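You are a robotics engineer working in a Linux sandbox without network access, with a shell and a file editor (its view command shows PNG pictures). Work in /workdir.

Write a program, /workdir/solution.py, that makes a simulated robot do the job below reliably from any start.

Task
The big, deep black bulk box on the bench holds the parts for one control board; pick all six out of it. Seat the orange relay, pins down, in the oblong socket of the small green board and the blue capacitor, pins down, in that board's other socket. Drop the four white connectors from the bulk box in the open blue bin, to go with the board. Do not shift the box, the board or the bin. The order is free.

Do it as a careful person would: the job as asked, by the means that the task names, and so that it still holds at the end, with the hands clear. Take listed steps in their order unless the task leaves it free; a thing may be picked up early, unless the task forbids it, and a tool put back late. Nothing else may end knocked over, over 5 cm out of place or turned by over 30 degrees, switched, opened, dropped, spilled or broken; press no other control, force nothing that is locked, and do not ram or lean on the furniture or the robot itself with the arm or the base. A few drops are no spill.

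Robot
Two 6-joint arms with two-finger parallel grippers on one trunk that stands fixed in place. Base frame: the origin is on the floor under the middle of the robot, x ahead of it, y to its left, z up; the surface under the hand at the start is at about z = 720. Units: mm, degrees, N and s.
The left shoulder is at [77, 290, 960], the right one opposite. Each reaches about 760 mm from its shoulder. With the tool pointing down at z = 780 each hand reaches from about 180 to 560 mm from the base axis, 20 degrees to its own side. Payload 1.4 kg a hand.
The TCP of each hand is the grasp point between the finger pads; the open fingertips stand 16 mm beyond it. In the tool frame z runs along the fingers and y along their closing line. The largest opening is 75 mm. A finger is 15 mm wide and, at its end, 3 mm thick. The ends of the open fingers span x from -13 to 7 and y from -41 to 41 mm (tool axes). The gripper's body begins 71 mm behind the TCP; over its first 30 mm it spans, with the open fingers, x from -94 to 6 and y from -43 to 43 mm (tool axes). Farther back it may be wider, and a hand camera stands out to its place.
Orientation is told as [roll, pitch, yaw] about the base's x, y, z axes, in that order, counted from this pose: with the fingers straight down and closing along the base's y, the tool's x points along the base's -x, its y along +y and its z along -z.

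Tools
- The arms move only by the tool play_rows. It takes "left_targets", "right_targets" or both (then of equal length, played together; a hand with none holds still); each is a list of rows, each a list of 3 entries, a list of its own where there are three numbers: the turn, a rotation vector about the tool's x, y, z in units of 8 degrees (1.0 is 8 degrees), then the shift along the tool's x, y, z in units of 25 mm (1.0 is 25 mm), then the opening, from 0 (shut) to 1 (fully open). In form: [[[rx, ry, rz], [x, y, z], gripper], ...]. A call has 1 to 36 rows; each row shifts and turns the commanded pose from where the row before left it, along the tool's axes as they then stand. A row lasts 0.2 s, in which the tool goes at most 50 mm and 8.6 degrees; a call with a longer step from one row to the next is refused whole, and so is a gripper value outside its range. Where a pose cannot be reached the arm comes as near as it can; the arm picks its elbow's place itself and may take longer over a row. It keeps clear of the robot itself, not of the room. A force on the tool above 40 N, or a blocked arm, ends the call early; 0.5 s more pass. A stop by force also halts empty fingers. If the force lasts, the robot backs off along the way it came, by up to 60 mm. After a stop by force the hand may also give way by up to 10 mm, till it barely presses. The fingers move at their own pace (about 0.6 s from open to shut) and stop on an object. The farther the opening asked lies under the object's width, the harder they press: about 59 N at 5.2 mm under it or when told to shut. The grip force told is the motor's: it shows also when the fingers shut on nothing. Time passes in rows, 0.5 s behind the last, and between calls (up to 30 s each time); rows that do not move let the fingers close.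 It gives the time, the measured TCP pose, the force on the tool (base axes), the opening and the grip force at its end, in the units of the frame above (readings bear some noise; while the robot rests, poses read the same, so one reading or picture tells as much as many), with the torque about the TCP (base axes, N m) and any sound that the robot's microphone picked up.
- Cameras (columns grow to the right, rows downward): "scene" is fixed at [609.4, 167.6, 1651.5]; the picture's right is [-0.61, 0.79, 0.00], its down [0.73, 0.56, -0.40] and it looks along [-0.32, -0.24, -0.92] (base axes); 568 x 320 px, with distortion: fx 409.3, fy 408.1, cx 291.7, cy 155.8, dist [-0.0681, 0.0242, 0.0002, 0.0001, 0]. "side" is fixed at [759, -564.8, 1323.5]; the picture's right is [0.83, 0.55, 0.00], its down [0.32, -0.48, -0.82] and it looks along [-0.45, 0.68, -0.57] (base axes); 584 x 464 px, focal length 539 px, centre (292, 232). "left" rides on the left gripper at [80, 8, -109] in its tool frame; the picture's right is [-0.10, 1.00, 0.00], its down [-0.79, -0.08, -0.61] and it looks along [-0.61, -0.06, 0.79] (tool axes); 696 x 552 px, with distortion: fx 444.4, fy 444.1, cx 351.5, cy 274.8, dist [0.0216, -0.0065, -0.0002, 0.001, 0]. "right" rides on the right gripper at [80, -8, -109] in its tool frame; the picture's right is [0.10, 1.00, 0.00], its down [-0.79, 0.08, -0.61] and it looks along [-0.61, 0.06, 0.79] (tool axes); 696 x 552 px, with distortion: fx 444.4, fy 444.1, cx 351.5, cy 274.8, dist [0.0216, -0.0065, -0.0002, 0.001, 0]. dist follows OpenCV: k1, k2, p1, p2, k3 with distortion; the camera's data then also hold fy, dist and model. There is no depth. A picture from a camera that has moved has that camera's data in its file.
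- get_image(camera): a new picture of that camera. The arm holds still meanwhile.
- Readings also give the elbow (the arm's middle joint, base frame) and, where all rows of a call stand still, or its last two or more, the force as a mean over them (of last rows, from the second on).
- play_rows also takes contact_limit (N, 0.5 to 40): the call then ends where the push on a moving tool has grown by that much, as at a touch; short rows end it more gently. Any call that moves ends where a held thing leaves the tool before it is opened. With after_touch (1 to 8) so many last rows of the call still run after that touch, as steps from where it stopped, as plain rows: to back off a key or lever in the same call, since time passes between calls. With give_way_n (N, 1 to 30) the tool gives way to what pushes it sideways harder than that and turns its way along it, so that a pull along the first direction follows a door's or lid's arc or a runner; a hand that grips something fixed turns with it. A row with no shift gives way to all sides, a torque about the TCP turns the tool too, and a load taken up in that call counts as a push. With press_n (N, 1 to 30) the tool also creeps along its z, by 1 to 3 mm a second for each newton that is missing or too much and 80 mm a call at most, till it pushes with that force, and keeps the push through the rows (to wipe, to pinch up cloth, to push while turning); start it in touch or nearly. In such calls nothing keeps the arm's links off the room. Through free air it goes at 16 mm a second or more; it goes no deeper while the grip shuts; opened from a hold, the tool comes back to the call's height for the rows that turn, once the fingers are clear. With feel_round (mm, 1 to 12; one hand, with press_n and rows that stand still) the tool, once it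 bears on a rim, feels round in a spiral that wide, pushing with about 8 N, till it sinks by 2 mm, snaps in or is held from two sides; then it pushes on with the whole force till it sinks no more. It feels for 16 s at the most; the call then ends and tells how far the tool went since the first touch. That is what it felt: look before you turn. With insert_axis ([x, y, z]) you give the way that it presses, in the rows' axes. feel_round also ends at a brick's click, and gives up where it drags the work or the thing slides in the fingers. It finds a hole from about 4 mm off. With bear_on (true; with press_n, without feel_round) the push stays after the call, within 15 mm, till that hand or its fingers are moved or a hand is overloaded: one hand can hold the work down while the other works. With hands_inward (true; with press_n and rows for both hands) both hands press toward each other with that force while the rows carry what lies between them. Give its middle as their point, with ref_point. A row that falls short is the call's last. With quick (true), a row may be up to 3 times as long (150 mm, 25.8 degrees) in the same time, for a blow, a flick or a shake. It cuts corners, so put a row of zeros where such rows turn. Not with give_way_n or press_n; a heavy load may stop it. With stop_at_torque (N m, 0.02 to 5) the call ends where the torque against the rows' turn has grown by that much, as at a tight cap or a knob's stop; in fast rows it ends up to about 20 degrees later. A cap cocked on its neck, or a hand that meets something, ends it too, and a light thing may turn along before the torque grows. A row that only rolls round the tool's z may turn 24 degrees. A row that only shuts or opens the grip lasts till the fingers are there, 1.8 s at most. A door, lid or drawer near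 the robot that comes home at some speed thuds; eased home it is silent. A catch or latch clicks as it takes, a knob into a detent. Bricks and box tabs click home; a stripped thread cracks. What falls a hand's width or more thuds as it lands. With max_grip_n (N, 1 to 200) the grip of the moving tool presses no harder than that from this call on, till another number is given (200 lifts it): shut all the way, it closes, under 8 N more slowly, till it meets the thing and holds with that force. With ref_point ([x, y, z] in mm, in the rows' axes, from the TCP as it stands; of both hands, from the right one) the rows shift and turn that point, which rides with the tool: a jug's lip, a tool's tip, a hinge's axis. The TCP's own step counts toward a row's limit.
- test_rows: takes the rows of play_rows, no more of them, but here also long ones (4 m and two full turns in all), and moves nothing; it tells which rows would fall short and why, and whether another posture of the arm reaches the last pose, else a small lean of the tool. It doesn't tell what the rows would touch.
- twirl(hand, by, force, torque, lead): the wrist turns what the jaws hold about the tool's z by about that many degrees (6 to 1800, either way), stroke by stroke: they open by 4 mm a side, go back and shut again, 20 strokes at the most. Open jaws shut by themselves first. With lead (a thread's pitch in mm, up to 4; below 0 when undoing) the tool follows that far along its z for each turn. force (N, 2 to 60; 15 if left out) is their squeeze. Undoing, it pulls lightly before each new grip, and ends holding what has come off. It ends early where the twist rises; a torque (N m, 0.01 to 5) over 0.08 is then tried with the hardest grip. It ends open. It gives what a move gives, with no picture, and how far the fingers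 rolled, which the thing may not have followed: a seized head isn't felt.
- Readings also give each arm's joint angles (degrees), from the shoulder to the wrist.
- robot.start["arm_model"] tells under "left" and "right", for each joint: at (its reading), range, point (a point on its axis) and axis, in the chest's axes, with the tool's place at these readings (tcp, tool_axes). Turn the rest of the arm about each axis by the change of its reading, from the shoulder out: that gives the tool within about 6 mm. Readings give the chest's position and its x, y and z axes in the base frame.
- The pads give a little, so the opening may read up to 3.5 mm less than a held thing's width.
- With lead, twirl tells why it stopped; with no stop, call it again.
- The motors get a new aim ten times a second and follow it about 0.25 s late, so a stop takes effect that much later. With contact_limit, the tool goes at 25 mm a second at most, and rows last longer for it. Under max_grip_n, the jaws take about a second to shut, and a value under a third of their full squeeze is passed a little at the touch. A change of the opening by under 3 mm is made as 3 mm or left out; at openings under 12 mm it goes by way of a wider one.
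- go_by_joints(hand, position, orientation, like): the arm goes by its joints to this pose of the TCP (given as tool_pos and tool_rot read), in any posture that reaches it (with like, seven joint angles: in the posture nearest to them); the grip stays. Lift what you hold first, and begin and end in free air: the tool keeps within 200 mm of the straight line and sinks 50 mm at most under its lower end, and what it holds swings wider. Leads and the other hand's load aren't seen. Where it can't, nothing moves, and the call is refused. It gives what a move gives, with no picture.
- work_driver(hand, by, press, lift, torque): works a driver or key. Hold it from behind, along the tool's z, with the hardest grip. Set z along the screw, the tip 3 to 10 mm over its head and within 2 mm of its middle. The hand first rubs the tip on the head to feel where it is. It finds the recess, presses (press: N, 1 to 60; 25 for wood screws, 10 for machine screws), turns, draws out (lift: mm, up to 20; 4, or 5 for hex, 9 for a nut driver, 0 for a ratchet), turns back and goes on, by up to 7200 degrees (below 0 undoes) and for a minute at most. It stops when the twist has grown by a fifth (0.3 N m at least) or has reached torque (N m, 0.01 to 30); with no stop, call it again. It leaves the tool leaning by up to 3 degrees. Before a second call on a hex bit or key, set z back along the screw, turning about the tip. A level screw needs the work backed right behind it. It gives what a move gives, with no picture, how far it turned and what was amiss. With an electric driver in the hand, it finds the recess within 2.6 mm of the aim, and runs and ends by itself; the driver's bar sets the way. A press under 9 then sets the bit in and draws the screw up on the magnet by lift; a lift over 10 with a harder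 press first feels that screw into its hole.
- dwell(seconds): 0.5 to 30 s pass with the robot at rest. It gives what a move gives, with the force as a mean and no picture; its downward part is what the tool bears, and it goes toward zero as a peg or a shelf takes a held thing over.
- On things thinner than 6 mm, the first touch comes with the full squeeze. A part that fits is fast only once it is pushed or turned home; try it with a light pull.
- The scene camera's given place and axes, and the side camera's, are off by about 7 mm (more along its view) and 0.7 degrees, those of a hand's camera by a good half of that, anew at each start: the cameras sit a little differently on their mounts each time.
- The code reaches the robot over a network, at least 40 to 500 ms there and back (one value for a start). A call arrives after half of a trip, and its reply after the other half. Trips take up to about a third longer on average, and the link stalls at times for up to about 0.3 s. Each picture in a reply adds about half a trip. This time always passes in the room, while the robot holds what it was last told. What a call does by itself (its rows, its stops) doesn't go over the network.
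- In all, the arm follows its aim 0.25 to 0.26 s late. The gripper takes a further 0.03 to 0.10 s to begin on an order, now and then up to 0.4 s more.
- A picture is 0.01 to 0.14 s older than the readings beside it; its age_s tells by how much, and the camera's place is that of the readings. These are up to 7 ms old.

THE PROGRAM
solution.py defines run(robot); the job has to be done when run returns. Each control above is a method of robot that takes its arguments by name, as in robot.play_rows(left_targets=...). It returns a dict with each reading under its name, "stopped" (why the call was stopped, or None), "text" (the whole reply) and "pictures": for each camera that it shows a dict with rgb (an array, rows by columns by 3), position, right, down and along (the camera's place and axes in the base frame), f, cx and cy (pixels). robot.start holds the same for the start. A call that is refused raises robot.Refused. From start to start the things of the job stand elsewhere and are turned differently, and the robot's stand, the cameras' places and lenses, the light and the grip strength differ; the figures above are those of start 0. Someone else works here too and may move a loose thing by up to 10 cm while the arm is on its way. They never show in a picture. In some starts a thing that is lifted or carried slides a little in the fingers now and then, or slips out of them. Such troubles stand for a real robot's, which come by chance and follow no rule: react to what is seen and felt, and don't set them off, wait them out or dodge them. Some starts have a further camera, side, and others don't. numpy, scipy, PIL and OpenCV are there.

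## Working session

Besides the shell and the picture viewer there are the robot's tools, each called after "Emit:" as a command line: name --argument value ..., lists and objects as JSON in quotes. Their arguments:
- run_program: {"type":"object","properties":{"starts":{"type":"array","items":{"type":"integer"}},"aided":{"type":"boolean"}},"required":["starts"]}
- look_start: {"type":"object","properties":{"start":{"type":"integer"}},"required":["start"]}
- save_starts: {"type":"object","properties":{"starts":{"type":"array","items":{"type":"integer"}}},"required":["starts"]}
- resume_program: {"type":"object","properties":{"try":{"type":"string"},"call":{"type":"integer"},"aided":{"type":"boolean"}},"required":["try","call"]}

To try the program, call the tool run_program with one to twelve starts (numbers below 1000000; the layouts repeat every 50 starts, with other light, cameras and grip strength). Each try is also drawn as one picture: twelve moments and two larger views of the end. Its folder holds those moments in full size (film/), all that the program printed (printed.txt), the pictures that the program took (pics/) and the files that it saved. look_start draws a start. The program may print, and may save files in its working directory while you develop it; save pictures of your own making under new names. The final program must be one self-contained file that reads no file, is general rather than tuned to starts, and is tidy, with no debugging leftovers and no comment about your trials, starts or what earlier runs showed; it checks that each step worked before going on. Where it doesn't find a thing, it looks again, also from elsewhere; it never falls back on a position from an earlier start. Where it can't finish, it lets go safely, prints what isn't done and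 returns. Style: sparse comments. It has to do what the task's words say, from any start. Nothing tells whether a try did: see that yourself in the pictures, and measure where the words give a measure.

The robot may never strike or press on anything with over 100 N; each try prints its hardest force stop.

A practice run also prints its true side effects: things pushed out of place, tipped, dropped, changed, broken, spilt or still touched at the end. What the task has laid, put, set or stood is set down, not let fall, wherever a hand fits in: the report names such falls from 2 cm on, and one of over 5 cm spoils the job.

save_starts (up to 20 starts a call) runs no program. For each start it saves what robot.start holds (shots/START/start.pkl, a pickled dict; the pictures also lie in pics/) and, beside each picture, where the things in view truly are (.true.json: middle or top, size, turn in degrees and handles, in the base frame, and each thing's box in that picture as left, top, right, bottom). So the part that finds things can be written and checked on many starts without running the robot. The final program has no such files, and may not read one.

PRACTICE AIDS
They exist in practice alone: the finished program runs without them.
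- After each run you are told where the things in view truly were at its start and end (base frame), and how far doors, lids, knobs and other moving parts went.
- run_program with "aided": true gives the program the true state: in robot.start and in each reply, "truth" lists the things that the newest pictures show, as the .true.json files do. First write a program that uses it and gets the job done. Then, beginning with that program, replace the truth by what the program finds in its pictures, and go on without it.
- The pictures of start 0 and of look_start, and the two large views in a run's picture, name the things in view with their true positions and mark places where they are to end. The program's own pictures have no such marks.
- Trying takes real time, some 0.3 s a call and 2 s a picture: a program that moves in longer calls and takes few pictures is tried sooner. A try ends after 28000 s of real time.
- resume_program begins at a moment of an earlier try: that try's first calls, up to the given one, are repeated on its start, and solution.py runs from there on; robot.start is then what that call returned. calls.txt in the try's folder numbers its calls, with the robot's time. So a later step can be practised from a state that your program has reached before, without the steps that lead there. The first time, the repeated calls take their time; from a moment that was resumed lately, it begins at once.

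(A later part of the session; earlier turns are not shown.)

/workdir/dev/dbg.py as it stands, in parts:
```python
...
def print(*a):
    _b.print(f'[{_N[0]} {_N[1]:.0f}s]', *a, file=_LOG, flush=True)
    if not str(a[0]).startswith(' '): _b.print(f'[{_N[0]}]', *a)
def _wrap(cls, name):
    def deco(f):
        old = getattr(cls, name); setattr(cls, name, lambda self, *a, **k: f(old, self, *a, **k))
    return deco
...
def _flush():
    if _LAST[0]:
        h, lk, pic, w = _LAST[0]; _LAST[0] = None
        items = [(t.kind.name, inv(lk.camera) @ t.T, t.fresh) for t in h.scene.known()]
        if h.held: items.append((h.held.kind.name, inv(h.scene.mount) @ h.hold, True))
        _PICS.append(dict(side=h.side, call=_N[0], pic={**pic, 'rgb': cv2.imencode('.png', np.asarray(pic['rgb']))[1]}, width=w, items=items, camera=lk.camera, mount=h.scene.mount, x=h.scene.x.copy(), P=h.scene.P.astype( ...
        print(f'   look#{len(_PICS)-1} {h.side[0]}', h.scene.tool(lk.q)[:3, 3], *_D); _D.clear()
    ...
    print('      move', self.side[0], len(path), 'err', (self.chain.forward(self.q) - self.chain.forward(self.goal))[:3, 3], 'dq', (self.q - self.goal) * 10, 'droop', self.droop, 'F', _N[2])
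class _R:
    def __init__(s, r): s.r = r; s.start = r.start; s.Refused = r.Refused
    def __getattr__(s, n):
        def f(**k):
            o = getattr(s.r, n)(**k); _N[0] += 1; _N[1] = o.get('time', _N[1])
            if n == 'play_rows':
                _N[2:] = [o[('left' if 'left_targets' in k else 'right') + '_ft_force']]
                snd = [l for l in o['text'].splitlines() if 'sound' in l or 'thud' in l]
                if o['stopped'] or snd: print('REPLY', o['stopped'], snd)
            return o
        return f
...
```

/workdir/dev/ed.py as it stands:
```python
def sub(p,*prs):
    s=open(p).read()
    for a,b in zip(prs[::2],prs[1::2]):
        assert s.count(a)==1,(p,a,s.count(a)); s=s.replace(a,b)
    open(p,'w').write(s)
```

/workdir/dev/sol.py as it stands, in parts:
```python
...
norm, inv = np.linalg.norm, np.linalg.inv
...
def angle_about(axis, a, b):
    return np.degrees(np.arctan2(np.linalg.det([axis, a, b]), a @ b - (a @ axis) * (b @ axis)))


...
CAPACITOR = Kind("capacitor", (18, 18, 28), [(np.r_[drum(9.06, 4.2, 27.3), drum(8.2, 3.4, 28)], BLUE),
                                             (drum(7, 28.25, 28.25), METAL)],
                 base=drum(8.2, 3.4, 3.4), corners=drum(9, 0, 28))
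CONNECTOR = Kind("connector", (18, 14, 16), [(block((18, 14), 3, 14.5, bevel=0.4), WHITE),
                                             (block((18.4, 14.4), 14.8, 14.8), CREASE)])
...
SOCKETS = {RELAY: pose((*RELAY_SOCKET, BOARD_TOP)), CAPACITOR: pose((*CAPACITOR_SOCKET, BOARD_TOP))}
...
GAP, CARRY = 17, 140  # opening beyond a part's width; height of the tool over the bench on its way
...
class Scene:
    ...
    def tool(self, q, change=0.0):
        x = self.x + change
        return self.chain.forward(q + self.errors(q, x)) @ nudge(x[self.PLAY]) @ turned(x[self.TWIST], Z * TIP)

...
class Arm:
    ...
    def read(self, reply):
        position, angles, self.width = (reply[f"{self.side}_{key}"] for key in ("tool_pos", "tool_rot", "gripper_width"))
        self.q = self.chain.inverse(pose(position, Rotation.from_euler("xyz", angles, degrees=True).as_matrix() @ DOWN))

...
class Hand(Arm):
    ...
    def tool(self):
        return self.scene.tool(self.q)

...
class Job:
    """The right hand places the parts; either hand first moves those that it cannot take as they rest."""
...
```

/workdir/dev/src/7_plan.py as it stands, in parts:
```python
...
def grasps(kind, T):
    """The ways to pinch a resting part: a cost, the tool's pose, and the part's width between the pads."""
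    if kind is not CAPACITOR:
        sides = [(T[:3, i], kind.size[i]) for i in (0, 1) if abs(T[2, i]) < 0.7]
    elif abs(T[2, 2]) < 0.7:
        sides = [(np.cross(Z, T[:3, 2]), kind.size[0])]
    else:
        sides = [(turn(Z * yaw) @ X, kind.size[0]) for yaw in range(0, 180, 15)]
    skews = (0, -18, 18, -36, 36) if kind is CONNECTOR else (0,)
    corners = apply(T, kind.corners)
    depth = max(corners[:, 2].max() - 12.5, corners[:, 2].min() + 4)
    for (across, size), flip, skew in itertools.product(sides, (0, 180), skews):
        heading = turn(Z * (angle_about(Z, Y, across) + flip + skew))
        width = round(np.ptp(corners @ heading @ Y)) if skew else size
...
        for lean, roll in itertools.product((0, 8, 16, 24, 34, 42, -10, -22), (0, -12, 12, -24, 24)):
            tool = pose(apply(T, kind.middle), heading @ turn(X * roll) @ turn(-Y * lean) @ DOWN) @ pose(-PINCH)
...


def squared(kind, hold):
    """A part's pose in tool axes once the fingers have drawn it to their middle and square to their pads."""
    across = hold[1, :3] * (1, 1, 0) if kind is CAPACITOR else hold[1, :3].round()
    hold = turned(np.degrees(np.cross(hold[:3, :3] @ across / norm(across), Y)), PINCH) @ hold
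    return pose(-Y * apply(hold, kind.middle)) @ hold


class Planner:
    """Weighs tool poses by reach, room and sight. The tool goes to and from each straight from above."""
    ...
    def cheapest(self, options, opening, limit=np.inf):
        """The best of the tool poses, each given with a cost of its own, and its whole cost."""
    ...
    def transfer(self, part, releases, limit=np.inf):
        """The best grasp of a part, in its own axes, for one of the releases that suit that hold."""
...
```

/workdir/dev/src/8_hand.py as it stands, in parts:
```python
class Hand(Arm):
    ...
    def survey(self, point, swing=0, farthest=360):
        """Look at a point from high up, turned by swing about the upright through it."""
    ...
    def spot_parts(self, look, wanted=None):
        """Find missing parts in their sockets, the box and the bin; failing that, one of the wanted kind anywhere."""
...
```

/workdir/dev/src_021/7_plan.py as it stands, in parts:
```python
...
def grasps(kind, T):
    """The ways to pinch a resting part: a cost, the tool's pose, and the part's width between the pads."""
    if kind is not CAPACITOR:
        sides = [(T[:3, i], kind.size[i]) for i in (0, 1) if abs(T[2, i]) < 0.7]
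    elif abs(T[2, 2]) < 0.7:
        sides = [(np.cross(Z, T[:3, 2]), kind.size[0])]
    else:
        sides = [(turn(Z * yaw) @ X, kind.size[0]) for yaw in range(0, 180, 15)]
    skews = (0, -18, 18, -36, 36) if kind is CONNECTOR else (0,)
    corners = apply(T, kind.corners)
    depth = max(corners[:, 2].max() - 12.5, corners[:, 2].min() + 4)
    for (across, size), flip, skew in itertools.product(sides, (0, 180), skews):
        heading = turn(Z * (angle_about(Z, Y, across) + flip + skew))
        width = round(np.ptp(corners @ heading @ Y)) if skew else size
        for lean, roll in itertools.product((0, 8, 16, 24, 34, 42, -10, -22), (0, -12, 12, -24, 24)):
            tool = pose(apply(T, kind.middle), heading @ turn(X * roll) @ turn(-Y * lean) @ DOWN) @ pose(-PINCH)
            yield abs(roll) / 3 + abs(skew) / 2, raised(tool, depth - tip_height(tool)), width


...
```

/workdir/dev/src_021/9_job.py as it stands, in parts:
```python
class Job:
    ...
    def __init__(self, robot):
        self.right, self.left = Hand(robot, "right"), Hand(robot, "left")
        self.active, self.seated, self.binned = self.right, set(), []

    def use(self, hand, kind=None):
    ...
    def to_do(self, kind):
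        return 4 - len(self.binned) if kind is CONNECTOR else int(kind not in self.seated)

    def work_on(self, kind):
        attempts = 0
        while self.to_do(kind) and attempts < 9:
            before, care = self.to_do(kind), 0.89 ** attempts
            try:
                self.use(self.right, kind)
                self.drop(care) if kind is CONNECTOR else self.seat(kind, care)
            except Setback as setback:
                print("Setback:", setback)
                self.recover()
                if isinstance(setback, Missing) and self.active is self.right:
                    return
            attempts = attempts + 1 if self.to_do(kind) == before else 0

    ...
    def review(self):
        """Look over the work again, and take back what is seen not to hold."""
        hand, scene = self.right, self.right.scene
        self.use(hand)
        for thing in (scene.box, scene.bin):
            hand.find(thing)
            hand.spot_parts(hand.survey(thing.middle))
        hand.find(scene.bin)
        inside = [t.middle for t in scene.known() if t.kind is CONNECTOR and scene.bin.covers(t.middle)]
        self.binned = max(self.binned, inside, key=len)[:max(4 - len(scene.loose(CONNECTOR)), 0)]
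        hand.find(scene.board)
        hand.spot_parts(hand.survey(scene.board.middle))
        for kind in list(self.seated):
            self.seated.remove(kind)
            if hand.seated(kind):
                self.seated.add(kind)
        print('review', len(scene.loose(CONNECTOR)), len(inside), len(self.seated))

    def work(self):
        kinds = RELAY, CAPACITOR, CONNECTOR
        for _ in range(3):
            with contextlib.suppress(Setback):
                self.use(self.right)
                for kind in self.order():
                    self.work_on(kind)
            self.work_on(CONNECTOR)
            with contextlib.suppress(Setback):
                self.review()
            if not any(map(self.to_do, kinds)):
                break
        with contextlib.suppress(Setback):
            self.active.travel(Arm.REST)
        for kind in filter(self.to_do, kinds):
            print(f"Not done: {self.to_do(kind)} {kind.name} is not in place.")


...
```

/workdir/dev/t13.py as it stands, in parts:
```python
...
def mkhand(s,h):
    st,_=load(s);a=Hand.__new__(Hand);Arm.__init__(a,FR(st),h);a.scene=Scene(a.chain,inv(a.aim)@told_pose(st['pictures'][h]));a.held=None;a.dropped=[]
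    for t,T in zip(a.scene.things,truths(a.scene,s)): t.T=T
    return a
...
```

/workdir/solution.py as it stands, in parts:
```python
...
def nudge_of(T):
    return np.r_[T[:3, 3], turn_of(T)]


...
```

```bash
cd /workdir/dev; grep -n "yield abs(roll)" src/7_plan.py; python - <<'E'
from ed import *
s=open('src/7_plan.py').read()
if 'cocking' not in s:
    sub('src/7_plan.py','''        for lean, roll in itertools.product((0, 8, 16,''','''        cocking = 1 / 3 if kind is CONNECTOR else width / 18  # a rolled hand may hold a part askew
        for lean, roll in itertools.product((0, 8, 16,''','yield abs(roll) / 3 +','yield abs(roll) * cocking +')
E
bash build.sh dbg.py; cat > pl.py <<'E'
# dry run of the plans for relay and capacitor
from t13 import *
from multiprocessing import Pool
def go(s):
    R,L=mkhand(s,'right'),mkhand(s,'left');o=[]
    for kind in sorted(SOCKETS,key=lambda k:-(R.scene.board.T@SOCKETS[k])[1,3]):
        j=int(kind is CAPACITOR)
        for n in range(4):
            care=.89**n;p=R.scene.parts[j]
            plan,c=Planner(R.scene,p,care).transfer(p,functools.partial(R.seats,kind),30)
            o.append(f'{kind.name[:3]} {c:.1f}')
            if c<7/care**2: break
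            q=L.scene.parts[j];st=functools.partial(L.stands,kind,R.chain.point[0],Job.UPRIGHT)
            plan,c=Planner(L.scene,q,care).transfer(q,st)
            if not plan: o.append('L none');continue
            hold=squared(kind,inv(plan[0]));q.T=None;tool,_=Planner(L.scene).cheapest(st(hold),plan[1]+GAP)
            q.T=p.T=tool@hold;o.append(f'L {c:.1f}>{p.T[:2,3].round()} y{angle_about(Z,X,p.T[:3,0]):.0f}')
        for h in(R,L): h.scene.parts[j].T=h.scene.board.T@SOCKETS[kind]
    return s,R.scene.box.T[:2,3].round().astype(int).tolist(),o
if __name__=='__main__':
    for s,b,o in Pool(2).imap(go,range(40)):
        if len(o)>2 or max(float(x.split()[1]) for x in o)>2.5: print(s,b,' | '.join(o))
E
time OMP_NUM_THREADS=1 python pl.py
```

```text
37:            yield abs(roll) / 3 + abs(skew) / 2, raised(tool, depth - tip_height(tool)), width
3 [430, 110] rel 0.8 | cap 2.6
16 [430, 110] rel 0.8 | cap 2.7
18 [430, 160] rel 5.0 | cap 4.3
26 [430, 160] rel 5.1 | cap 4.6
38 [430, 110] rel 0.8 | cap 2.6
real	0m10.988s
user	0m19.909s
sys	0m0.274s
```

```bash
cd /workdir/dev; grep -n "cocking" src/7_plan.py; grep -n "print(" src/*.py | cut -c1-120; python - <<'E'
from ed import *
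import re
for f in ('src/8_hand.py','src/9_job.py'):
    s=open(f).read()
    s=re.sub(r"^ *print\((?:'SLID'|'   misfit'|hand\.side|'review').*\n",'',s,flags=re.M)
    open(f,'w').write(s)
if 'self.reasons' not in open('src/9_job.py').read():
    sub('src/9_job.py','''                print("Setback:", setback)
''','''                self.reasons[kind] = str(setback)
''','''        self.active, self.seated, self.binned = self.right, set(), []
''','''        self.active, self.seated, self.binned, self.reasons = self.right, set(), [], {}
''','''            print(f"Not done: {self.to_do(kind)} {kind.name} is not in place.")
''','''            reason = self.reasons.get(kind, "it could not be confirmed")
            print(f"Not done: {self.to_do(kind)} x {kind.name} not in place ({reason}).")
''','hand.spot_parts(hand.survey(thing.middle))','hand.spot_parts(hand.survey(thing.middle, hand.swing))')
d=open('dbg.py').read()
if "'transfer'" not in d:
    d=d.replace("class _R:","""@_wrap(Setback, '__init__')
def _(old, self, *a):
    old(self, *a); _flush(); print('Setback:', *a)
@_wrap(Planner, 'transfer')
def _(old, self, part, *a):
    r = old(self, part, *a); print(' plan', 'l' if self.scene.chain.point[0, 1] > 0 else 'r', part.kind.name, part.middle, f'up {part.T[2, 2]:.1f} cost {r[1]:.1f}'); return r
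@_wrap(Hand, 'check_hold')
def _(old, self, *a):
    g = self.gripped; old(self, *a)
    if g is not self.gripped: print('SLID', nudge_of(self.gripped @ inv(g)))
@_wrap(Job, 'review')
def _(old, self):
    old(self); print('review', len(self.binned), len(self.seated))
class _R:""")
    open('dbg.py','w').write(d)
E
bash build.sh dbg.py; grep -n "print(" src/*.py; cd /tmp && python -c "
import runpy; runpy.run_path('/workdir/solution.py'); print('loads')"
```

```text
35:        cocking = 1 / 3 if kind is CONNECTOR else width / 18  # a rolled hand may hold a part askew
38:            yield abs(roll) * cocking + abs(skew) / 2, raised(tool, depth - tip_height(tool)), width
src/8_hand.py:51:            print('SLID', kept.quality, slid.quality, nudge_of(mount @ slid.T @ inv(self.gripped)))
src/8_hand.py:233:            print('   misfit', error)
src/9_job.py:32:        print(hand.side, kind.name, f'cost {limit:.1f}' if best else 'no plan', *[f'up {t.T[2, 2]:.1f}' 
src/9_job.py:91:                print("Setback:", setback)
src/9_job.py:119:        print('review', len(scene.loose(CONNECTOR)), len(inside), len(self.seated))
src/9_job.py:136:            print(f"Not done: {self.to_do(kind)} {kind.name} is not in place.")
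src/9_job.py:135:            print(f"Not done: {self.to_do(kind)} x {kind.name} not in place ({reason}).")
loads
```

```bash
cd /workdir/dev; cat build.sh; ls; wc -l src/*; bash build.sh dbg.py; cat dbg.py
```

```text
cd /workdir/dev; cat src/*.py > sol.py; cat sol.py $@ > ../solution.py
an.py
ba.pkl
ba.py
bc.py
be.py
build.sh
bx.py
bxv.py
cb.py
common.py
crop.py
crop2.py
crop3.py
crop4.py
cv.py
cz.py
cz2.py
cz3.py
dbg.py
e.py
ed.py
em.py
en.py
fg.py
fr.py
geo.py
gr.py
gt.py
hs.py
inj.py
ins.py
lg.sh
mf.sh
old
pl.py
rb.py
rec.py
rm.py
rp.py
slip.py
sol.py
src
src_012
src_019
src_020
src_021
t1.py
t10.py
t11.py
t12.py
t13.py
t14.py
t15.py
t16.py
t17.py
t18.py
t2.py
t3.py
t4.py
t5.py
t6.py
t7.py
t8.py
t9.py
tc.py
trk.py
v.py
vis0.py
vm.py
wb.py
x1.py
x2.py
   61 src/1_geo.py
   77 src/2_kinds.py
  256 src/3_vis.py
   45 src/4_chain.py
  238 src/5_scene.py
   66 src/6_arm.py
  118 src/7_plan.py
  318 src/8_hand.py
  139 src/9_job.py
 1318 total


# ---- development logging ----
import pickle as _pk, time as _tm, builtins as _b
np.set_printoptions(precision=1, suppress=True, sign=' ', floatmode='fixed', linewidth=220)
_LOG = open('log.txt', 'w'); _PICS = []; _D = []; _N = [0, 0.0]
def print(*a):
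    _b.print(f'[{_N[0]} {_N[1]:.0f}s]', *a, file=_LOG, flush=True)
    if not str(a[0]).startswith(' '): _b.print(f'[{_N[0]}]', *a)
def _wrap(cls, name):
    def deco(f):
        old = getattr(cls, name); setattr(cls, name, lambda self, *a, **k: f(old, self, *a, **k))
    return deco
@_wrap(Look, 'fit')
def _(old, self, thing, reach=0):
    f = old(self, thing, reach)
    if f.seen > 0.2: _D.append(f"{thing.kind.name[:3]}{'*' if reach else ''}:{f.quality*100:.0f}/{f.seen*100:.0f}/{f.surprise:.0f}")
    return f
_LAST = [None]
def _flush():
    if _LAST[0]:
        h, lk, pic, w = _LAST[0]; _LAST[0] = None
        items = [(t.kind.name, inv(lk.camera) @ t.T, t.fresh) for t in h.scene.known()]
        if h.held: items.append((h.held.kind.name, inv(h.scene.mount) @ h.hold, True))
        _PICS.append(dict(side=h.side, call=_N[0], pic={**pic, 'rgb': cv2.imencode('.png', np.asarray(pic['rgb']))[1]}, width=w, items=items, camera=lk.camera, mount=h.scene.mount, x=h.scene.x.copy(), P=h.scene.P.astype('f4'), held=bool(h.held)))
        print(f'   look#{len(_PICS)-1} {h.side[0]}', h.scene.tool(lk.q)[:3, 3], *_D); _D.clear()
@_wrap(Hand, 'take_in')
def _(old, self, picture):
    _flush(); h0 = self.hold
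    lk = old(self, picture); _LAST[0] = (self, lk, picture, self.width)
    if self.held:
        f = Fit(lk.view, self.held.kind, inv(self.scene.mount) @ self.hold, np.eye(6) * 1e-6, (2,))
        _D.append(f'hold {f.quality*100:.0f}/{f.seen*100:.0f} w{self.width} {apply(self.hold, self.held.kind.middle)} d{np.r_[(self.hold-h0)[:3,3],turn_of(self.hold@inv(h0))]}')
    return lk
@_wrap(Arm, 'play')
def _(old, self, path, *a, **k):
    _flush(); old(self, path, *a, **k)
    print('      move', self.side[0], len(path), 'err', (self.chain.forward(self.q) - self.chain.forward(self.goal))[:3, 3], 'dq', (self.q - self.goal) * 10, 'droop', self.droop, 'F', _N[2])
@_wrap(Setback, '__init__')
def _(old, self, *a):
    old(self, *a); _flush(); print('Setback:', *a)
@_wrap(Planner, 'transfer')
def _(old, self, part, *a):
    r = old(self, part, *a); print(' plan', 'l' if self.scene.chain.point[0, 1] > 0 else 'r', part.kind.name, part.middle, f'up {part.T[2, 2]:.1f} cost {r[1]:.1f}'); return r
@_wrap(Hand, 'check_hold')
def _(old, self, *a):
    g = self.gripped; old(self, *a)
    if g is not self.gripped: print('SLID', nudge_of(self.gripped @ inv(g)))
@_wrap(Job, 'review')
def _(old, self):
    old(self); print('review', len(self.binned), len(self.seated))
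class _R:
    def __init__(s, r): s.r = r; s.start = r.start; s.Refused = r.Refused
    def __getattr__(s, n):
        def f(**k):
            o = getattr(s.r, n)(**k); _N[0] += 1; _N[1] = o.get('time', _N[1])
            if n == 'play_rows':
                _N[2:] = [o[('left' if 'left_targets' in k else 'right') + '_ft_force']]
                snd = [l for l in o['text'].splitlines() if 'sound' in l or 'thud' in l]
                if o['stopped'] or snd: print('REPLY', o['stopped'], snd)
            return o
        return f
_run = run
def run(robot):
    t = _tm.time()
    try: _run(_R(robot))
    finally:
        _flush(); _pk.dump(_PICS, open('log.pkl', 'wb')); print(f'real {_tm.time()-t:.0f} cpu {_tm.process_time():.0f} sim {_N[1]:.0f} pics {len(_PICS)}')
```

```bash
cd /workdir/dev; cat src/1_* src/2_* src/3_*
```

```text
"""Seat the relay and the capacitor on the control board and put the connectors in the bin.

The hand cameras fit outline models of the things. A filter uses these fits to learn how each arm's
readings err, so that every grasp and insertion is steered by what the camera sees. Units: mm, degrees.
"""
import contextlib
import functools
import itertools

import cv2
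import numpy as np
from scipy import ndimage
from scipy.spatial.transform import Rotation

X, Y, Z = np.eye(3)
norm, inv = np.linalg.norm, np.linalg.inv


def turn(vector):
    """Rotation matrix of a rotation vector in degrees."""
    return cv2.Rodrigues(np.radians(np.asarray(vector, float)))[0]


def turn_of(R):
    return Rotation.from_matrix(R[:3, :3]).as_rotvec(degrees=True)


def pose(p=(0, 0, 0), R=np.eye(3)):
    T = np.eye(4)
    T[:3, :3], T[:3, 3] = R, p
    return T


def raised(T, height):
    return pose(Z * height) @ T


def turned(vector, about):
    return pose(about, turn(vector)) @ pose(-about)


def nudge(v):
    return pose(v[:3], turn(v[3:]))


def nudge_of(T):
    return np.r_[T[:3, 3], turn_of(T)]


def apply(T, points):
    return np.asarray(points, float) @ T[:3, :3].T + T[:3, 3]


def wrap(angle, period=360):
    return (angle + period / 2) % period - period / 2


def angle_about(axis, a, b):
    return np.degrees(np.arctan2(np.linalg.det([axis, a, b]), a @ b - (a @ axis) * (b @ axis)))


def block(size, low, high, at=(0, 0), bevel=0.0):
    a, b = size[0] / 2, size[1] / 2
    return np.array([[at[0] + i * x, at[1] + j * y, z] for z in {low, high}
                     for x, y in {(a - bevel, b), (a, b - bevel)} for i in (-1, 1) for j in (-1, 1)])


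def drum(radius, low, high, at=(0, 0), sides=24):
    angles = (np.arange(sides) + 0.5) * 2 * np.pi / sides
    return np.array([[at[0] + radius * np.cos(a), at[1] + radius * np.sin(a), z] for z in {low, high} for a in angles])


def solid(size, low, high, at=(0, 0)):
    """A cuboid as its middle and its half sizes."""
    return np.array([[*at, (low + high) / 2], [size[0] / 2, size[1] / 2, (high - low) / 2]])


def tub(size, height, taper):
    return np.r_[block(size, height - 5, height, bevel=4), block(np.subtract(size, taper), 0, 0, bevel=4)]


def walls(size, thick):
    a, b, height = size
    return [s for side in (-0.5, 0.5) for s in (solid((thick, b), 0, height, (side * (a - thick), 0)),
                                                solid((a, thick), 0, height, (0, side * (b - thick))))]


class Kind:
    """A thing's model, with its origin under its middle.

    shapes: convex corner sets, each with weights for the fall of red, green, blue and any colour across its outline.
    base: the corners of the black face that bears the pins.
    """

    def __init__(self, name, size, shapes, solids=None, base=None, corners=None):
        self.name, self.size, self.shapes, self.base = name, np.array(size, float), shapes, base
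        self.small = solids is None
        self.solids = [solid(size, 0, size[2])] if self.small else solids
        self.middle = Z * size[2] / 2
        self.corners = block(size, 0, size[2]) if corners is None else corners


DARK, LIGHT, GREEN, CREASE = (0, -1, 0, 0), (0, 1, 0, 0), (0, 1, -1, 0), (0, 0, 0, 0.3)
WHITE, METAL, ORANGE, BLUE = (1, 0, -0.7, 0.1), (1, 0, -1, 0), (0.8, -0.2, -0.6, 0.05), (-0.4, -0.5, 1, 0.2)
RIM, BOARD_TOP, FLOOR = 6, 8, 4
ROCKING = 3  # a board with a foot over the bench's edge tilts under load
RELAY_SOCKET, CAPACITOR_SOCKET = (-35, 12), (25, 12)

RELAY = Kind("relay", (29, 15, 24), [(block((29.1, 15.1), 4.1, 23.9, bevel=0.9), ORANGE),
                                     (block((28.8, 14.95), 24, 24), CREASE)], base=block((29, 15), 4.1, 4.1))
CAPACITOR = Kind("capacitor", (18, 18, 28), [(np.r_[drum(9.06, 4.2, 27.3), drum(8.2, 3.4, 28)], BLUE),
                                             (drum(7, 28.25, 28.25), METAL)],
                 base=drum(8.2, 3.4, 3.4), corners=drum(9, 0, 28))
CONNECTOR = Kind("connector", (18, 14, 16), [(block((18, 14), 3, 14.5, bevel=0.4), WHITE),
                                             (block((18.4, 14.4), 14.8, 14.8), CREASE)])
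BOX = Kind("box", (240, 280, 85), [(block((241, 281), 84, 84, bevel=4), LIGHT)], walls((244, 284, 85), 10))
BIN = Kind("bin", (210, 150, 50), [(tub((213, 153), 48.5, 12), LIGHT)], walls((212, 152, 50), 8))
BOARD = Kind("board", (130, 90, BOARD_TOP),
             [(block((130.4, 90.6), 7.7, 7.7), GREEN),
              (block((36.95, 23.1), 7.7, BOARD_TOP + RIM, RELAY_SOCKET), DARK),
              (drum(13.42, 7.7, BOARD_TOP + RIM, CAPACITOR_SOCKET, 12), DARK),
              (block((13.7, 11.4), 7.7, 10.3, (19.8, -22)), DARK),
              (block((7.6, 25.3), 7.7, 10.8, (56.8, 0)), DARK)],
             [solid((130, 90), 0, BOARD_TOP), solid((38, 24), 0, BOARD_TOP + RIM, RELAY_SOCKET),
              solid((26, 26), 0, BOARD_TOP + RIM, CAPACITOR_SOCKET)])
SOCKETS = {RELAY: pose((*RELAY_SOCKET, BOARD_TOP)), CAPACITOR: pose((*CAPACITOR_SOCKET, BOARD_TOP))}

TRUNK = solid((200, 900), 0, 905, (30, 0))

# The gripper in tool axes; a finger's y counts from its pad.
OPEN, EMPTY, TIP, PINCH = 75.0, 6.0, 16.0, np.array([-1.0, 0, 10])
GAP, CARRY = 17, 140  # opening beyond a part's width; height of the tool over the bench on its way
DOWN = np.diag([-1.0, 1, -1])
FINGER_EDGES = ([(6, 12.7, -25), (6, 7.7, -12.5), (6, 3.1, 13.9)],
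                [(5, 0, TIP), (-4.7, 0, TIP), (-20, 0, -0.9), (-39.7, 1.5, -22.8)])
FINGER_SECTIONS = np.array([(TIP, -5, 6, 3), (-12.5, -31, 6, 8), (-27, -48, 6, 14), (-55, -48, 6, 25)])  # z, x from, to, y


def sample(image, uv):
    uv = np.clip(uv, -9999, 9999).astype(np.float32)
    if uv.ndim == 3:
        return cv2.remap(image, uv, None, cv2.INTER_LINEAR)
    return cv2.remap(image, uv[None], None, cv2.INTER_LINEAR)[0]


def fill(image, uv, value):
    return cv2.fillConvexPoly(image, cv2.convexHull(np.clip(uv, -9999, 9999).round().astype(np.int32)), value)


def told_pose(picture):
    return pose(picture["position"], turn(turn_of(np.c_[picture["right"], picture["down"], picture["along"]])))


def colour_cast(picture):
    """The tint of the grey gripper at the foot of a hand camera's picture."""
    rgb = np.asarray(picture["rgb"], np.float32)
    rows, columns = rgb.shape[:2]
    grey = rgb[int(0.78 * rows):, columns // 5:-columns // 5].reshape(-1, 3) + 4
    return np.median(grey / grey.mean(axis=1, keepdims=True), axis=0)


class View:
    """A hand camera's picture, undistorted and colour-balanced."""

    def __init__(self, picture, cast):
        f = picture["f"]
        self.K = np.array([[f, 0, picture["cx"]], [0, picture.get("fy", f), picture["cy"]], [0, 0, 1]])
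        rgb = np.asarray(picture["rgb"], np.float32)
        rows, columns = rgb.shape[:2]
        lens = np.array(picture.get("dist", np.zeros(5)), float)
        maps = cv2.initUndistortRectifyMap(self.K, lens, None, self.K, (columns, rows), cv2.CV_32FC1)
        rgb = cv2.remap(rgb, *maps, cv2.INTER_CUBIC, borderMode=cv2.BORDER_REPLICATE).clip(0, 255)
        self.rgb = cv2.GaussianBlur(rgb / (1 + (cast - 1) * (1 - (rgb / 255) ** 3)), (0, 0), 0.6)
        self.free = np.pad(np.ones((rows - 8, columns - 8), np.float32), 4)
        self.masks = {kind: np.dstack([cv2.blur(np.float32(30 * likeness(self, kind)), (3, 3))] * 3) for kind in (BOX, BIN)}

    def project(self, points):
        return points[..., :2] / np.maximum(points[..., 2:], 1e-3) * np.diag(self.K)[:2] + self.K[:2, 2]

    def mean(self, image, corners):
        """The mean of an image within the outline of some points (camera axes)."""
        weights = fill(0 * self.free, self.project(corners), 1) * self.free
        return np.sum(image * weights) / (weights.sum() + 1e-6)

    def mask_gripper(self, mount, width):
        sections = [[(x, y + width / 2, z) for x in xs for y in (0, thick)] for z, *xs, thick in FINGER_SECTIONS]
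        pieces = [np.array(a + b) * [1, side, 1] for a, b in zip(sections, sections[1:]) for side in (-1, 1)]
        for corners in pieces + [block((60, 300), -70, -54, (-24, 0))]:
            fill(self.free, self.project(apply(inv(mount), corners)), 0)
        self.free = cv2.erode(self.free, np.ones((5, 5)))

    def sees(self, points, blocks=()):
        """Which points (camera axes) are in the picture and behind neither the gripper nor one of the blocks."""
        seen = sample(self.free, self.project(points)) > 0.99
        for into, half in blocks:
            rays = points[seen] @ into[:3, :3].T + 1e-9
            a, b = (-half - into[:3, 3]) / rays, (half - into[:3, 3]) / rays
            enter, leave = np.minimum(a, b).max(axis=1), np.maximum(a, b).min(axis=1)
            seen[seen] = (enter > leave) | (enter > 1) | (leave < 0)
        return seen


def find_mount(views, mount):
    """The camera's true place on the tool, from the outlines of the open fingers."""
    tensor = 0
    for view in views:
        gx, gy = (cv2.Sobel(view.rgb, -1, *d, scale=1 / 8) for d in ((1, 0), (0, 1)))
        t = np.dstack([(gx * gx).sum(2), 2 * (gx * gy).sum(2), (gy * gy).sum(2)])
        tensor = tensor + t / (t[..., :1] + t[..., 2:] + 30) ** 0.7
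    lines = [np.linspace(a, b, int(norm(np.subtract(a, b)) / 2) + 2) for e in FINGER_EDGES for a, b in zip(e, e[1:])]
    ends = np.concatenate([np.stack([line[:-1], line[1:]], 1) for line in lines]) + Y * OPEN / 2
    ends = apply(inv(mount), np.concatenate([ends, ends * [1, -1, 1]]))
    tx, ty = np.diff(views[0].project(ends), axis=1)[:, 0].T
    across = np.c_[ty * ty, -tx * ty, tx * tx] / (tx * tx + ty * ty)[:, None]
    shift = np.zeros(3)
    for span, step in ((16, 0.4), (1.5, 0.08)):
        lateral = np.arange(-span, span, step)
        grid = np.stack(np.meshgrid(np.arange(-span, span, 2.5 * step), lateral, lateral, indexing="ij")[::-1], -1)
        grid = shift + grid.reshape(len(grid), -1, 1, 3)
        scores = [(sample(tensor, views[0].project(ends.mean(axis=1) + g)) * across).sum(axis=(1, 2)) for g in grid]
        shift = grid.reshape(-1, 3)[np.argmax(scores)]
    return mount @ pose(-shift)


def outline(view, T, kind):
    """Points along a thing's outlines: place on the thing, outward normal in the picture, colour weights."""
    found, eye = [np.zeros((0, 9))], inv(T)[:3, 3]
    shapes = [(corners, tint) for corners, tint in kind.shapes if np.ptp(corners[:, 2]) or eye[2] > corners[0, 2] + 25]
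    shows_base = kind.base is not None and eye[2] < -0.15 * norm(eye)
    for shape, tint in shapes + ([(kind.base, np.negative(shapes[0][1]))] if shows_base else []):
        corners = shape[apply(T, shape)[:, 2] > 30]
        if len(corners) < 3:
            continue
        uv = view.project(apply(T, corners))
        ring = cv2.convexHull(uv.astype(np.float32), returnPoints=False).ravel()
        ring = np.append(ring, ring[0])
        step = np.diff(uv[ring], axis=0)
        length = norm(step, axis=1) + 1e-9
        way = np.append(0, np.cumsum(length))
        place = np.interp(np.arange(1, way[-1] - 0.1, max(2.5, way[-1] / 200)), way, np.arange(len(ring)))
        i, part = place.astype(int), (place % 1)[:, None]
        points = corners[ring[i]] * (1 - part) + corners[ring[i + 1]] * part
        normals, shown = step[i, ::-1] * [1, -1] / length[i, None], slice(None)
        if shows_base:  # the black base stands out against the part's colour only
            upward = view.project(apply(T, Z)) - view.project(T[:3, 3])
            shown = normals @ upward > 0 if shape is kind.base else points[:, 2] > 5
        found.append(np.hstack([points, normals, np.tile(tint, (len(i), 1))])[shown])
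    return np.split(np.concatenate(found), [3, 5], axis=1)


def edges(image, uv, normals, tints, reach):
    """Offset and strength of the best edge along each normal."""
    steps = np.arange(-reach - 1.5, reach + 1.6, 0.5)
    profile = sample(image, uv[:, None] + steps[:, None] * normals[:, None])
    fall, steps = (profile[:, :-4] + profile[:, 1:-3] - profile[:, 3:-1] - profile[:, 4:]) / 3, steps[3:-3]
    fall = (np.dstack([fall, norm(fall, axis=2)]) @ tints[:, :, None])[..., 0]
    a, b, c = fall[:, :-2], fall[:, 1:-1], fall[:, 2:]
    peak = b * (b > a) * (b >= c)
    k = np.arange(len(uv)), (peak * np.exp(-(steps / reach) ** 2 / 2)).argmax(axis=1)
    return steps[k[1]] + np.clip((c - a)[k] / (abs(2 * b - a - c)[k] + 1e-6), -1, 1) / 4, peak[k]


def wrong_end(view, kind, T, blocks):
    """How much the end that faces the camera belies a part's pose, from 0 to 1: the base is black, the top is not."""
    middle = apply(T, kind.middle)
    facing = -T[:3, 2] @ middle / norm(middle)
    face = apply(T, kind.base * (0.6, 0.6, 0) + Z * (kind.size[2] if facing > 0 else 3))
    face = face[view.sees(face, blocks)]
    if len(face) < 3:
        return 0
    red, _, blue = np.median(sample(view.rgb, view.project(face)), axis=0)
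    blackness = 22 - (max(red - blue, red / 2 - 75) if kind is RELAY else red)
    return np.clip(4 * abs(facing) - 0.6, 0, 1) * np.clip(np.sign(facing) * blackness / 11, 0, 1)


class Fit:
    """The pose T (camera axes) at which a kind's outlines lie on the picture's edges.

    quality: the share of the visible outline that has an edge; seen: the share that is visible.
    """

    def __init__(self, view, kind, guess, spread, reaches, blocks=()):
        self.T, self.quality, self.seen, self.surprise, self.doubt = guess, 0.0, 0.0, 0.0, 0.0
        prior, (image, grain) = inv(spread), (view.masks[kind], 3) if kind in view.masks else (view.rgb, 1)
        for reach in reaches:
            points, normals, tints = outline(view, self.T, kind)
            seen = view.sees(apply(self.T, points), blocks) if len(points) else []
            if np.sum(seen) < 12:
                return
            points, normals, tints = points[seen], normals[seen], tints[seen]
            P = apply(self.T, points)
            offset, strength = edges(image, view.project(P), grain * normals, tints, reach)
            pull = np.c_[normals, -(normals * P[:, :2]).sum(1) / P[:, 2]] * view.K[0, 0] / P[:, 2:] @ self.T[:3, :3]
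            J = np.c_[pull, np.radians(np.cross(points, pull))] / grain
            trust = np.clip(strength / 4 - 0.5, 0, 1)
            variance = (0.15 * reach) ** 2 * max(1, len(points) / (10 * len(kind.shapes)))
            step, moved = np.zeros(6), nudge_of(inv(guess) @ self.T)
            for scale in reach * np.array([1, 0.6, 0.4, 0.25]):
                weight = trust / (1 + ((offset - J @ step) / scale) ** 2) / variance
                self.info = J.T @ (J * weight[:, None])
                step = np.linalg.solve(self.info + prior, J.T @ (weight * offset) - prior @ moved)
            self.T = self.T @ nudge(step)
        self.moved = moved + step
        self.surprise = self.moved @ prior @ self.moved
        self.quality = np.average(trust / (1 + (offset - J @ step) ** 4), weights=tints[:, :3].any(axis=1) + 0.2)
        self.seen = seen.mean()
        if kind.base is not None:
            self.doubt = wrong_end(view, kind, self.T, blocks)

    @property
    def merit(self):
        return self.quality - 0.004 * self.surprise

    @property
    def support(self):
        return self.merit * np.sqrt(self.seen)


def bench_grid(step, z):
    return np.stack(np.meshgrid(np.arange(120, 860, step), np.arange(-480, 480, step), [z]), -1)[:, :, 0]


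def likeness(view, kind):
    """How much each pixel has a thing's colour, from 0 to about 1."""
    hue, saturation, value = cv2.split(cv2.cvtColor(view.rgb, cv2.COLOR_RGB2HSV))
    if kind is BOX:
        dark = np.clip(2 - 3 * value / np.percentile(value[view.free > 0], 85), 0, 1)
        neutral = np.clip(1.8 - abs(cv2.blur(view.rgb[..., 2] - view.rgb[..., 0], (3, 3))) / 11, 0, 2)
        return cv2.morphologyEx(dark * neutral, cv2.MORPH_OPEN, np.ones((9, 9)))
    if kind is CONNECTOR:
        return np.clip(view.rgb.min(axis=2) / 120 * (1 - 1.5 * saturation), 0, 2)
    tone, pale, full = {RELAY: (27, 0.2, 0.44), CAPACITOR: (203, 0.15, 0.53), BIN: (231, 0.1, 0.18)}[kind]
    return (np.clip((22 - abs(hue - tone)) / 8, 0, 1) * np.clip((saturation - pale) / (full - pale), 0, 1)
            * np.clip(value / 30 - 1.3, 0, 1))


def guess_board(view, camera, bench):
    """The pose on the bench at which the board's outlines gather most edges."""
    grid, flux, best = bench_grid(2, bench), {}, []
    points = apply(inv(camera), grid + Z * BOARD_TOP)
    plan, seen = sample(view.rgb, view.project(points)), ndimage.binary_erosion(view.sees(points), iterations=2)
    for tint, grain in ((GREEN, 3), (DARK, 6)):
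        gy, gx = np.gradient(cv2.GaussianBlur(plan @ np.float32(tint[:3]), (0, 0), 1))
        gain = seen / (np.hypot(gx, gy) + grain)
        flux[tint] = -np.gradient(gx * gain, axis=1) - np.gradient(gy * gain, axis=0)
    for yaw in range(0, 360, 4):
        R, stencils = turn(Z * yaw), {tint: np.zeros((85, 85), np.float32) for tint in flux}
        for corners, tint in BOARD.shapes:
            fill(stencils[tint], (corners @ R.T)[:, :2] / 2 + 42, 1)
        score = sum(cv2.filter2D(flux[tint], -1, stencils[tint], borderType=cv2.BORDER_CONSTANT) for tint in flux)
        best.append((score.max(), pose(grid.reshape(-1, 3)[score.argmax()], R)))
    return max(best, key=lambda b: b[0])[1]


def guess_container(view, camera, kind, bench, blocks):
    """Two poses, a quarter turn apart, at which the box's or the bin's silhouette covers most of its colour."""
    coarse = cv2.blur(2 * likeness(view, kind).clip(0, 1) - 1, (5, 5))[::4, ::4]
    rays = np.dstack([*4 * np.indices(coarse.shape)[::-1], np.ones(coarse.shape)]) @ inv(view.K).T
    lengths = (camera[2, 3] - bench - kind.middle[2]) / np.maximum(-rays @ camera[2, :3], 0.1)
    grid, coarse = bench_grid(8, bench), coarse * view.sees(rays * lengths[..., None], blocks)
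    plan = sample(coarse.clip(0), view.project(apply(inv(camera), grid + kind.middle)) / 4)
    best = pose(grid.reshape(-1, 3)[cv2.GaussianBlur(plan, (0, 0), 6).argmax()])

    def covered(T):
        return np.sum(coarse * fill(0 * coarse, view.project(apply(inv(camera) @ T, kind.shapes[0][0])) / 4, 1))

    def improved(T, step, angle):
        moves = itertools.product(range(-4, 5), repeat=3)
        return max((pose((i * step, j * step, 0)) @ T @ pose(R=turn(Z * k * angle)) for i, j, k in moves), key=covered)

    best = improved(best, 30, 11)
    return [improved(improved(best @ pose(R=turn(Z * yaw)), 8, 3), 2, 0.8) for yaw in (0, 90)]


def guess_small(view, camera, kind, z, blocks):
    """Places at height z with a patch of a part's colour and size, the clearest first."""
    grid = bench_grid(2, z)
    points = apply(inv(camera), grid)
    seen = np.float32(view.sees(points, blocks))
    plan = sample(likeness(view, kind), view.project(points)) * seen
    near, around = (cv2.GaussianBlur(plan, (0, 0), s) / (cv2.GaussianBlur(seen, (0, 0), s) + 0.05) for s in (3.5, 9))
    score = (near - around) * seen
    peaks = (score == ndimage.maximum_filter(score, 9)) & (score > 0.1)
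    return grid[peaks][np.argsort(-score[peaks])]


def resting_turns(kind):
    """The orientations in which a part can rest on a level surface, as far as they look different."""
    rolls = {RELAY: (90 * X, 90 * Y, 180 * X), CAPACITOR: (90 * X, 180 * X), CONNECTOR: (90 * X, 90 * Y)}
    for roll in (0 * X, *rolls[kind]):
        span = 360 if norm(roll) == 90 and kind is not CONNECTOR else 1 if kind is CAPACITOR else 180
        yield from (turn(Z * yaw) @ turn(roll) for yaw in range(0, span, 20))
```

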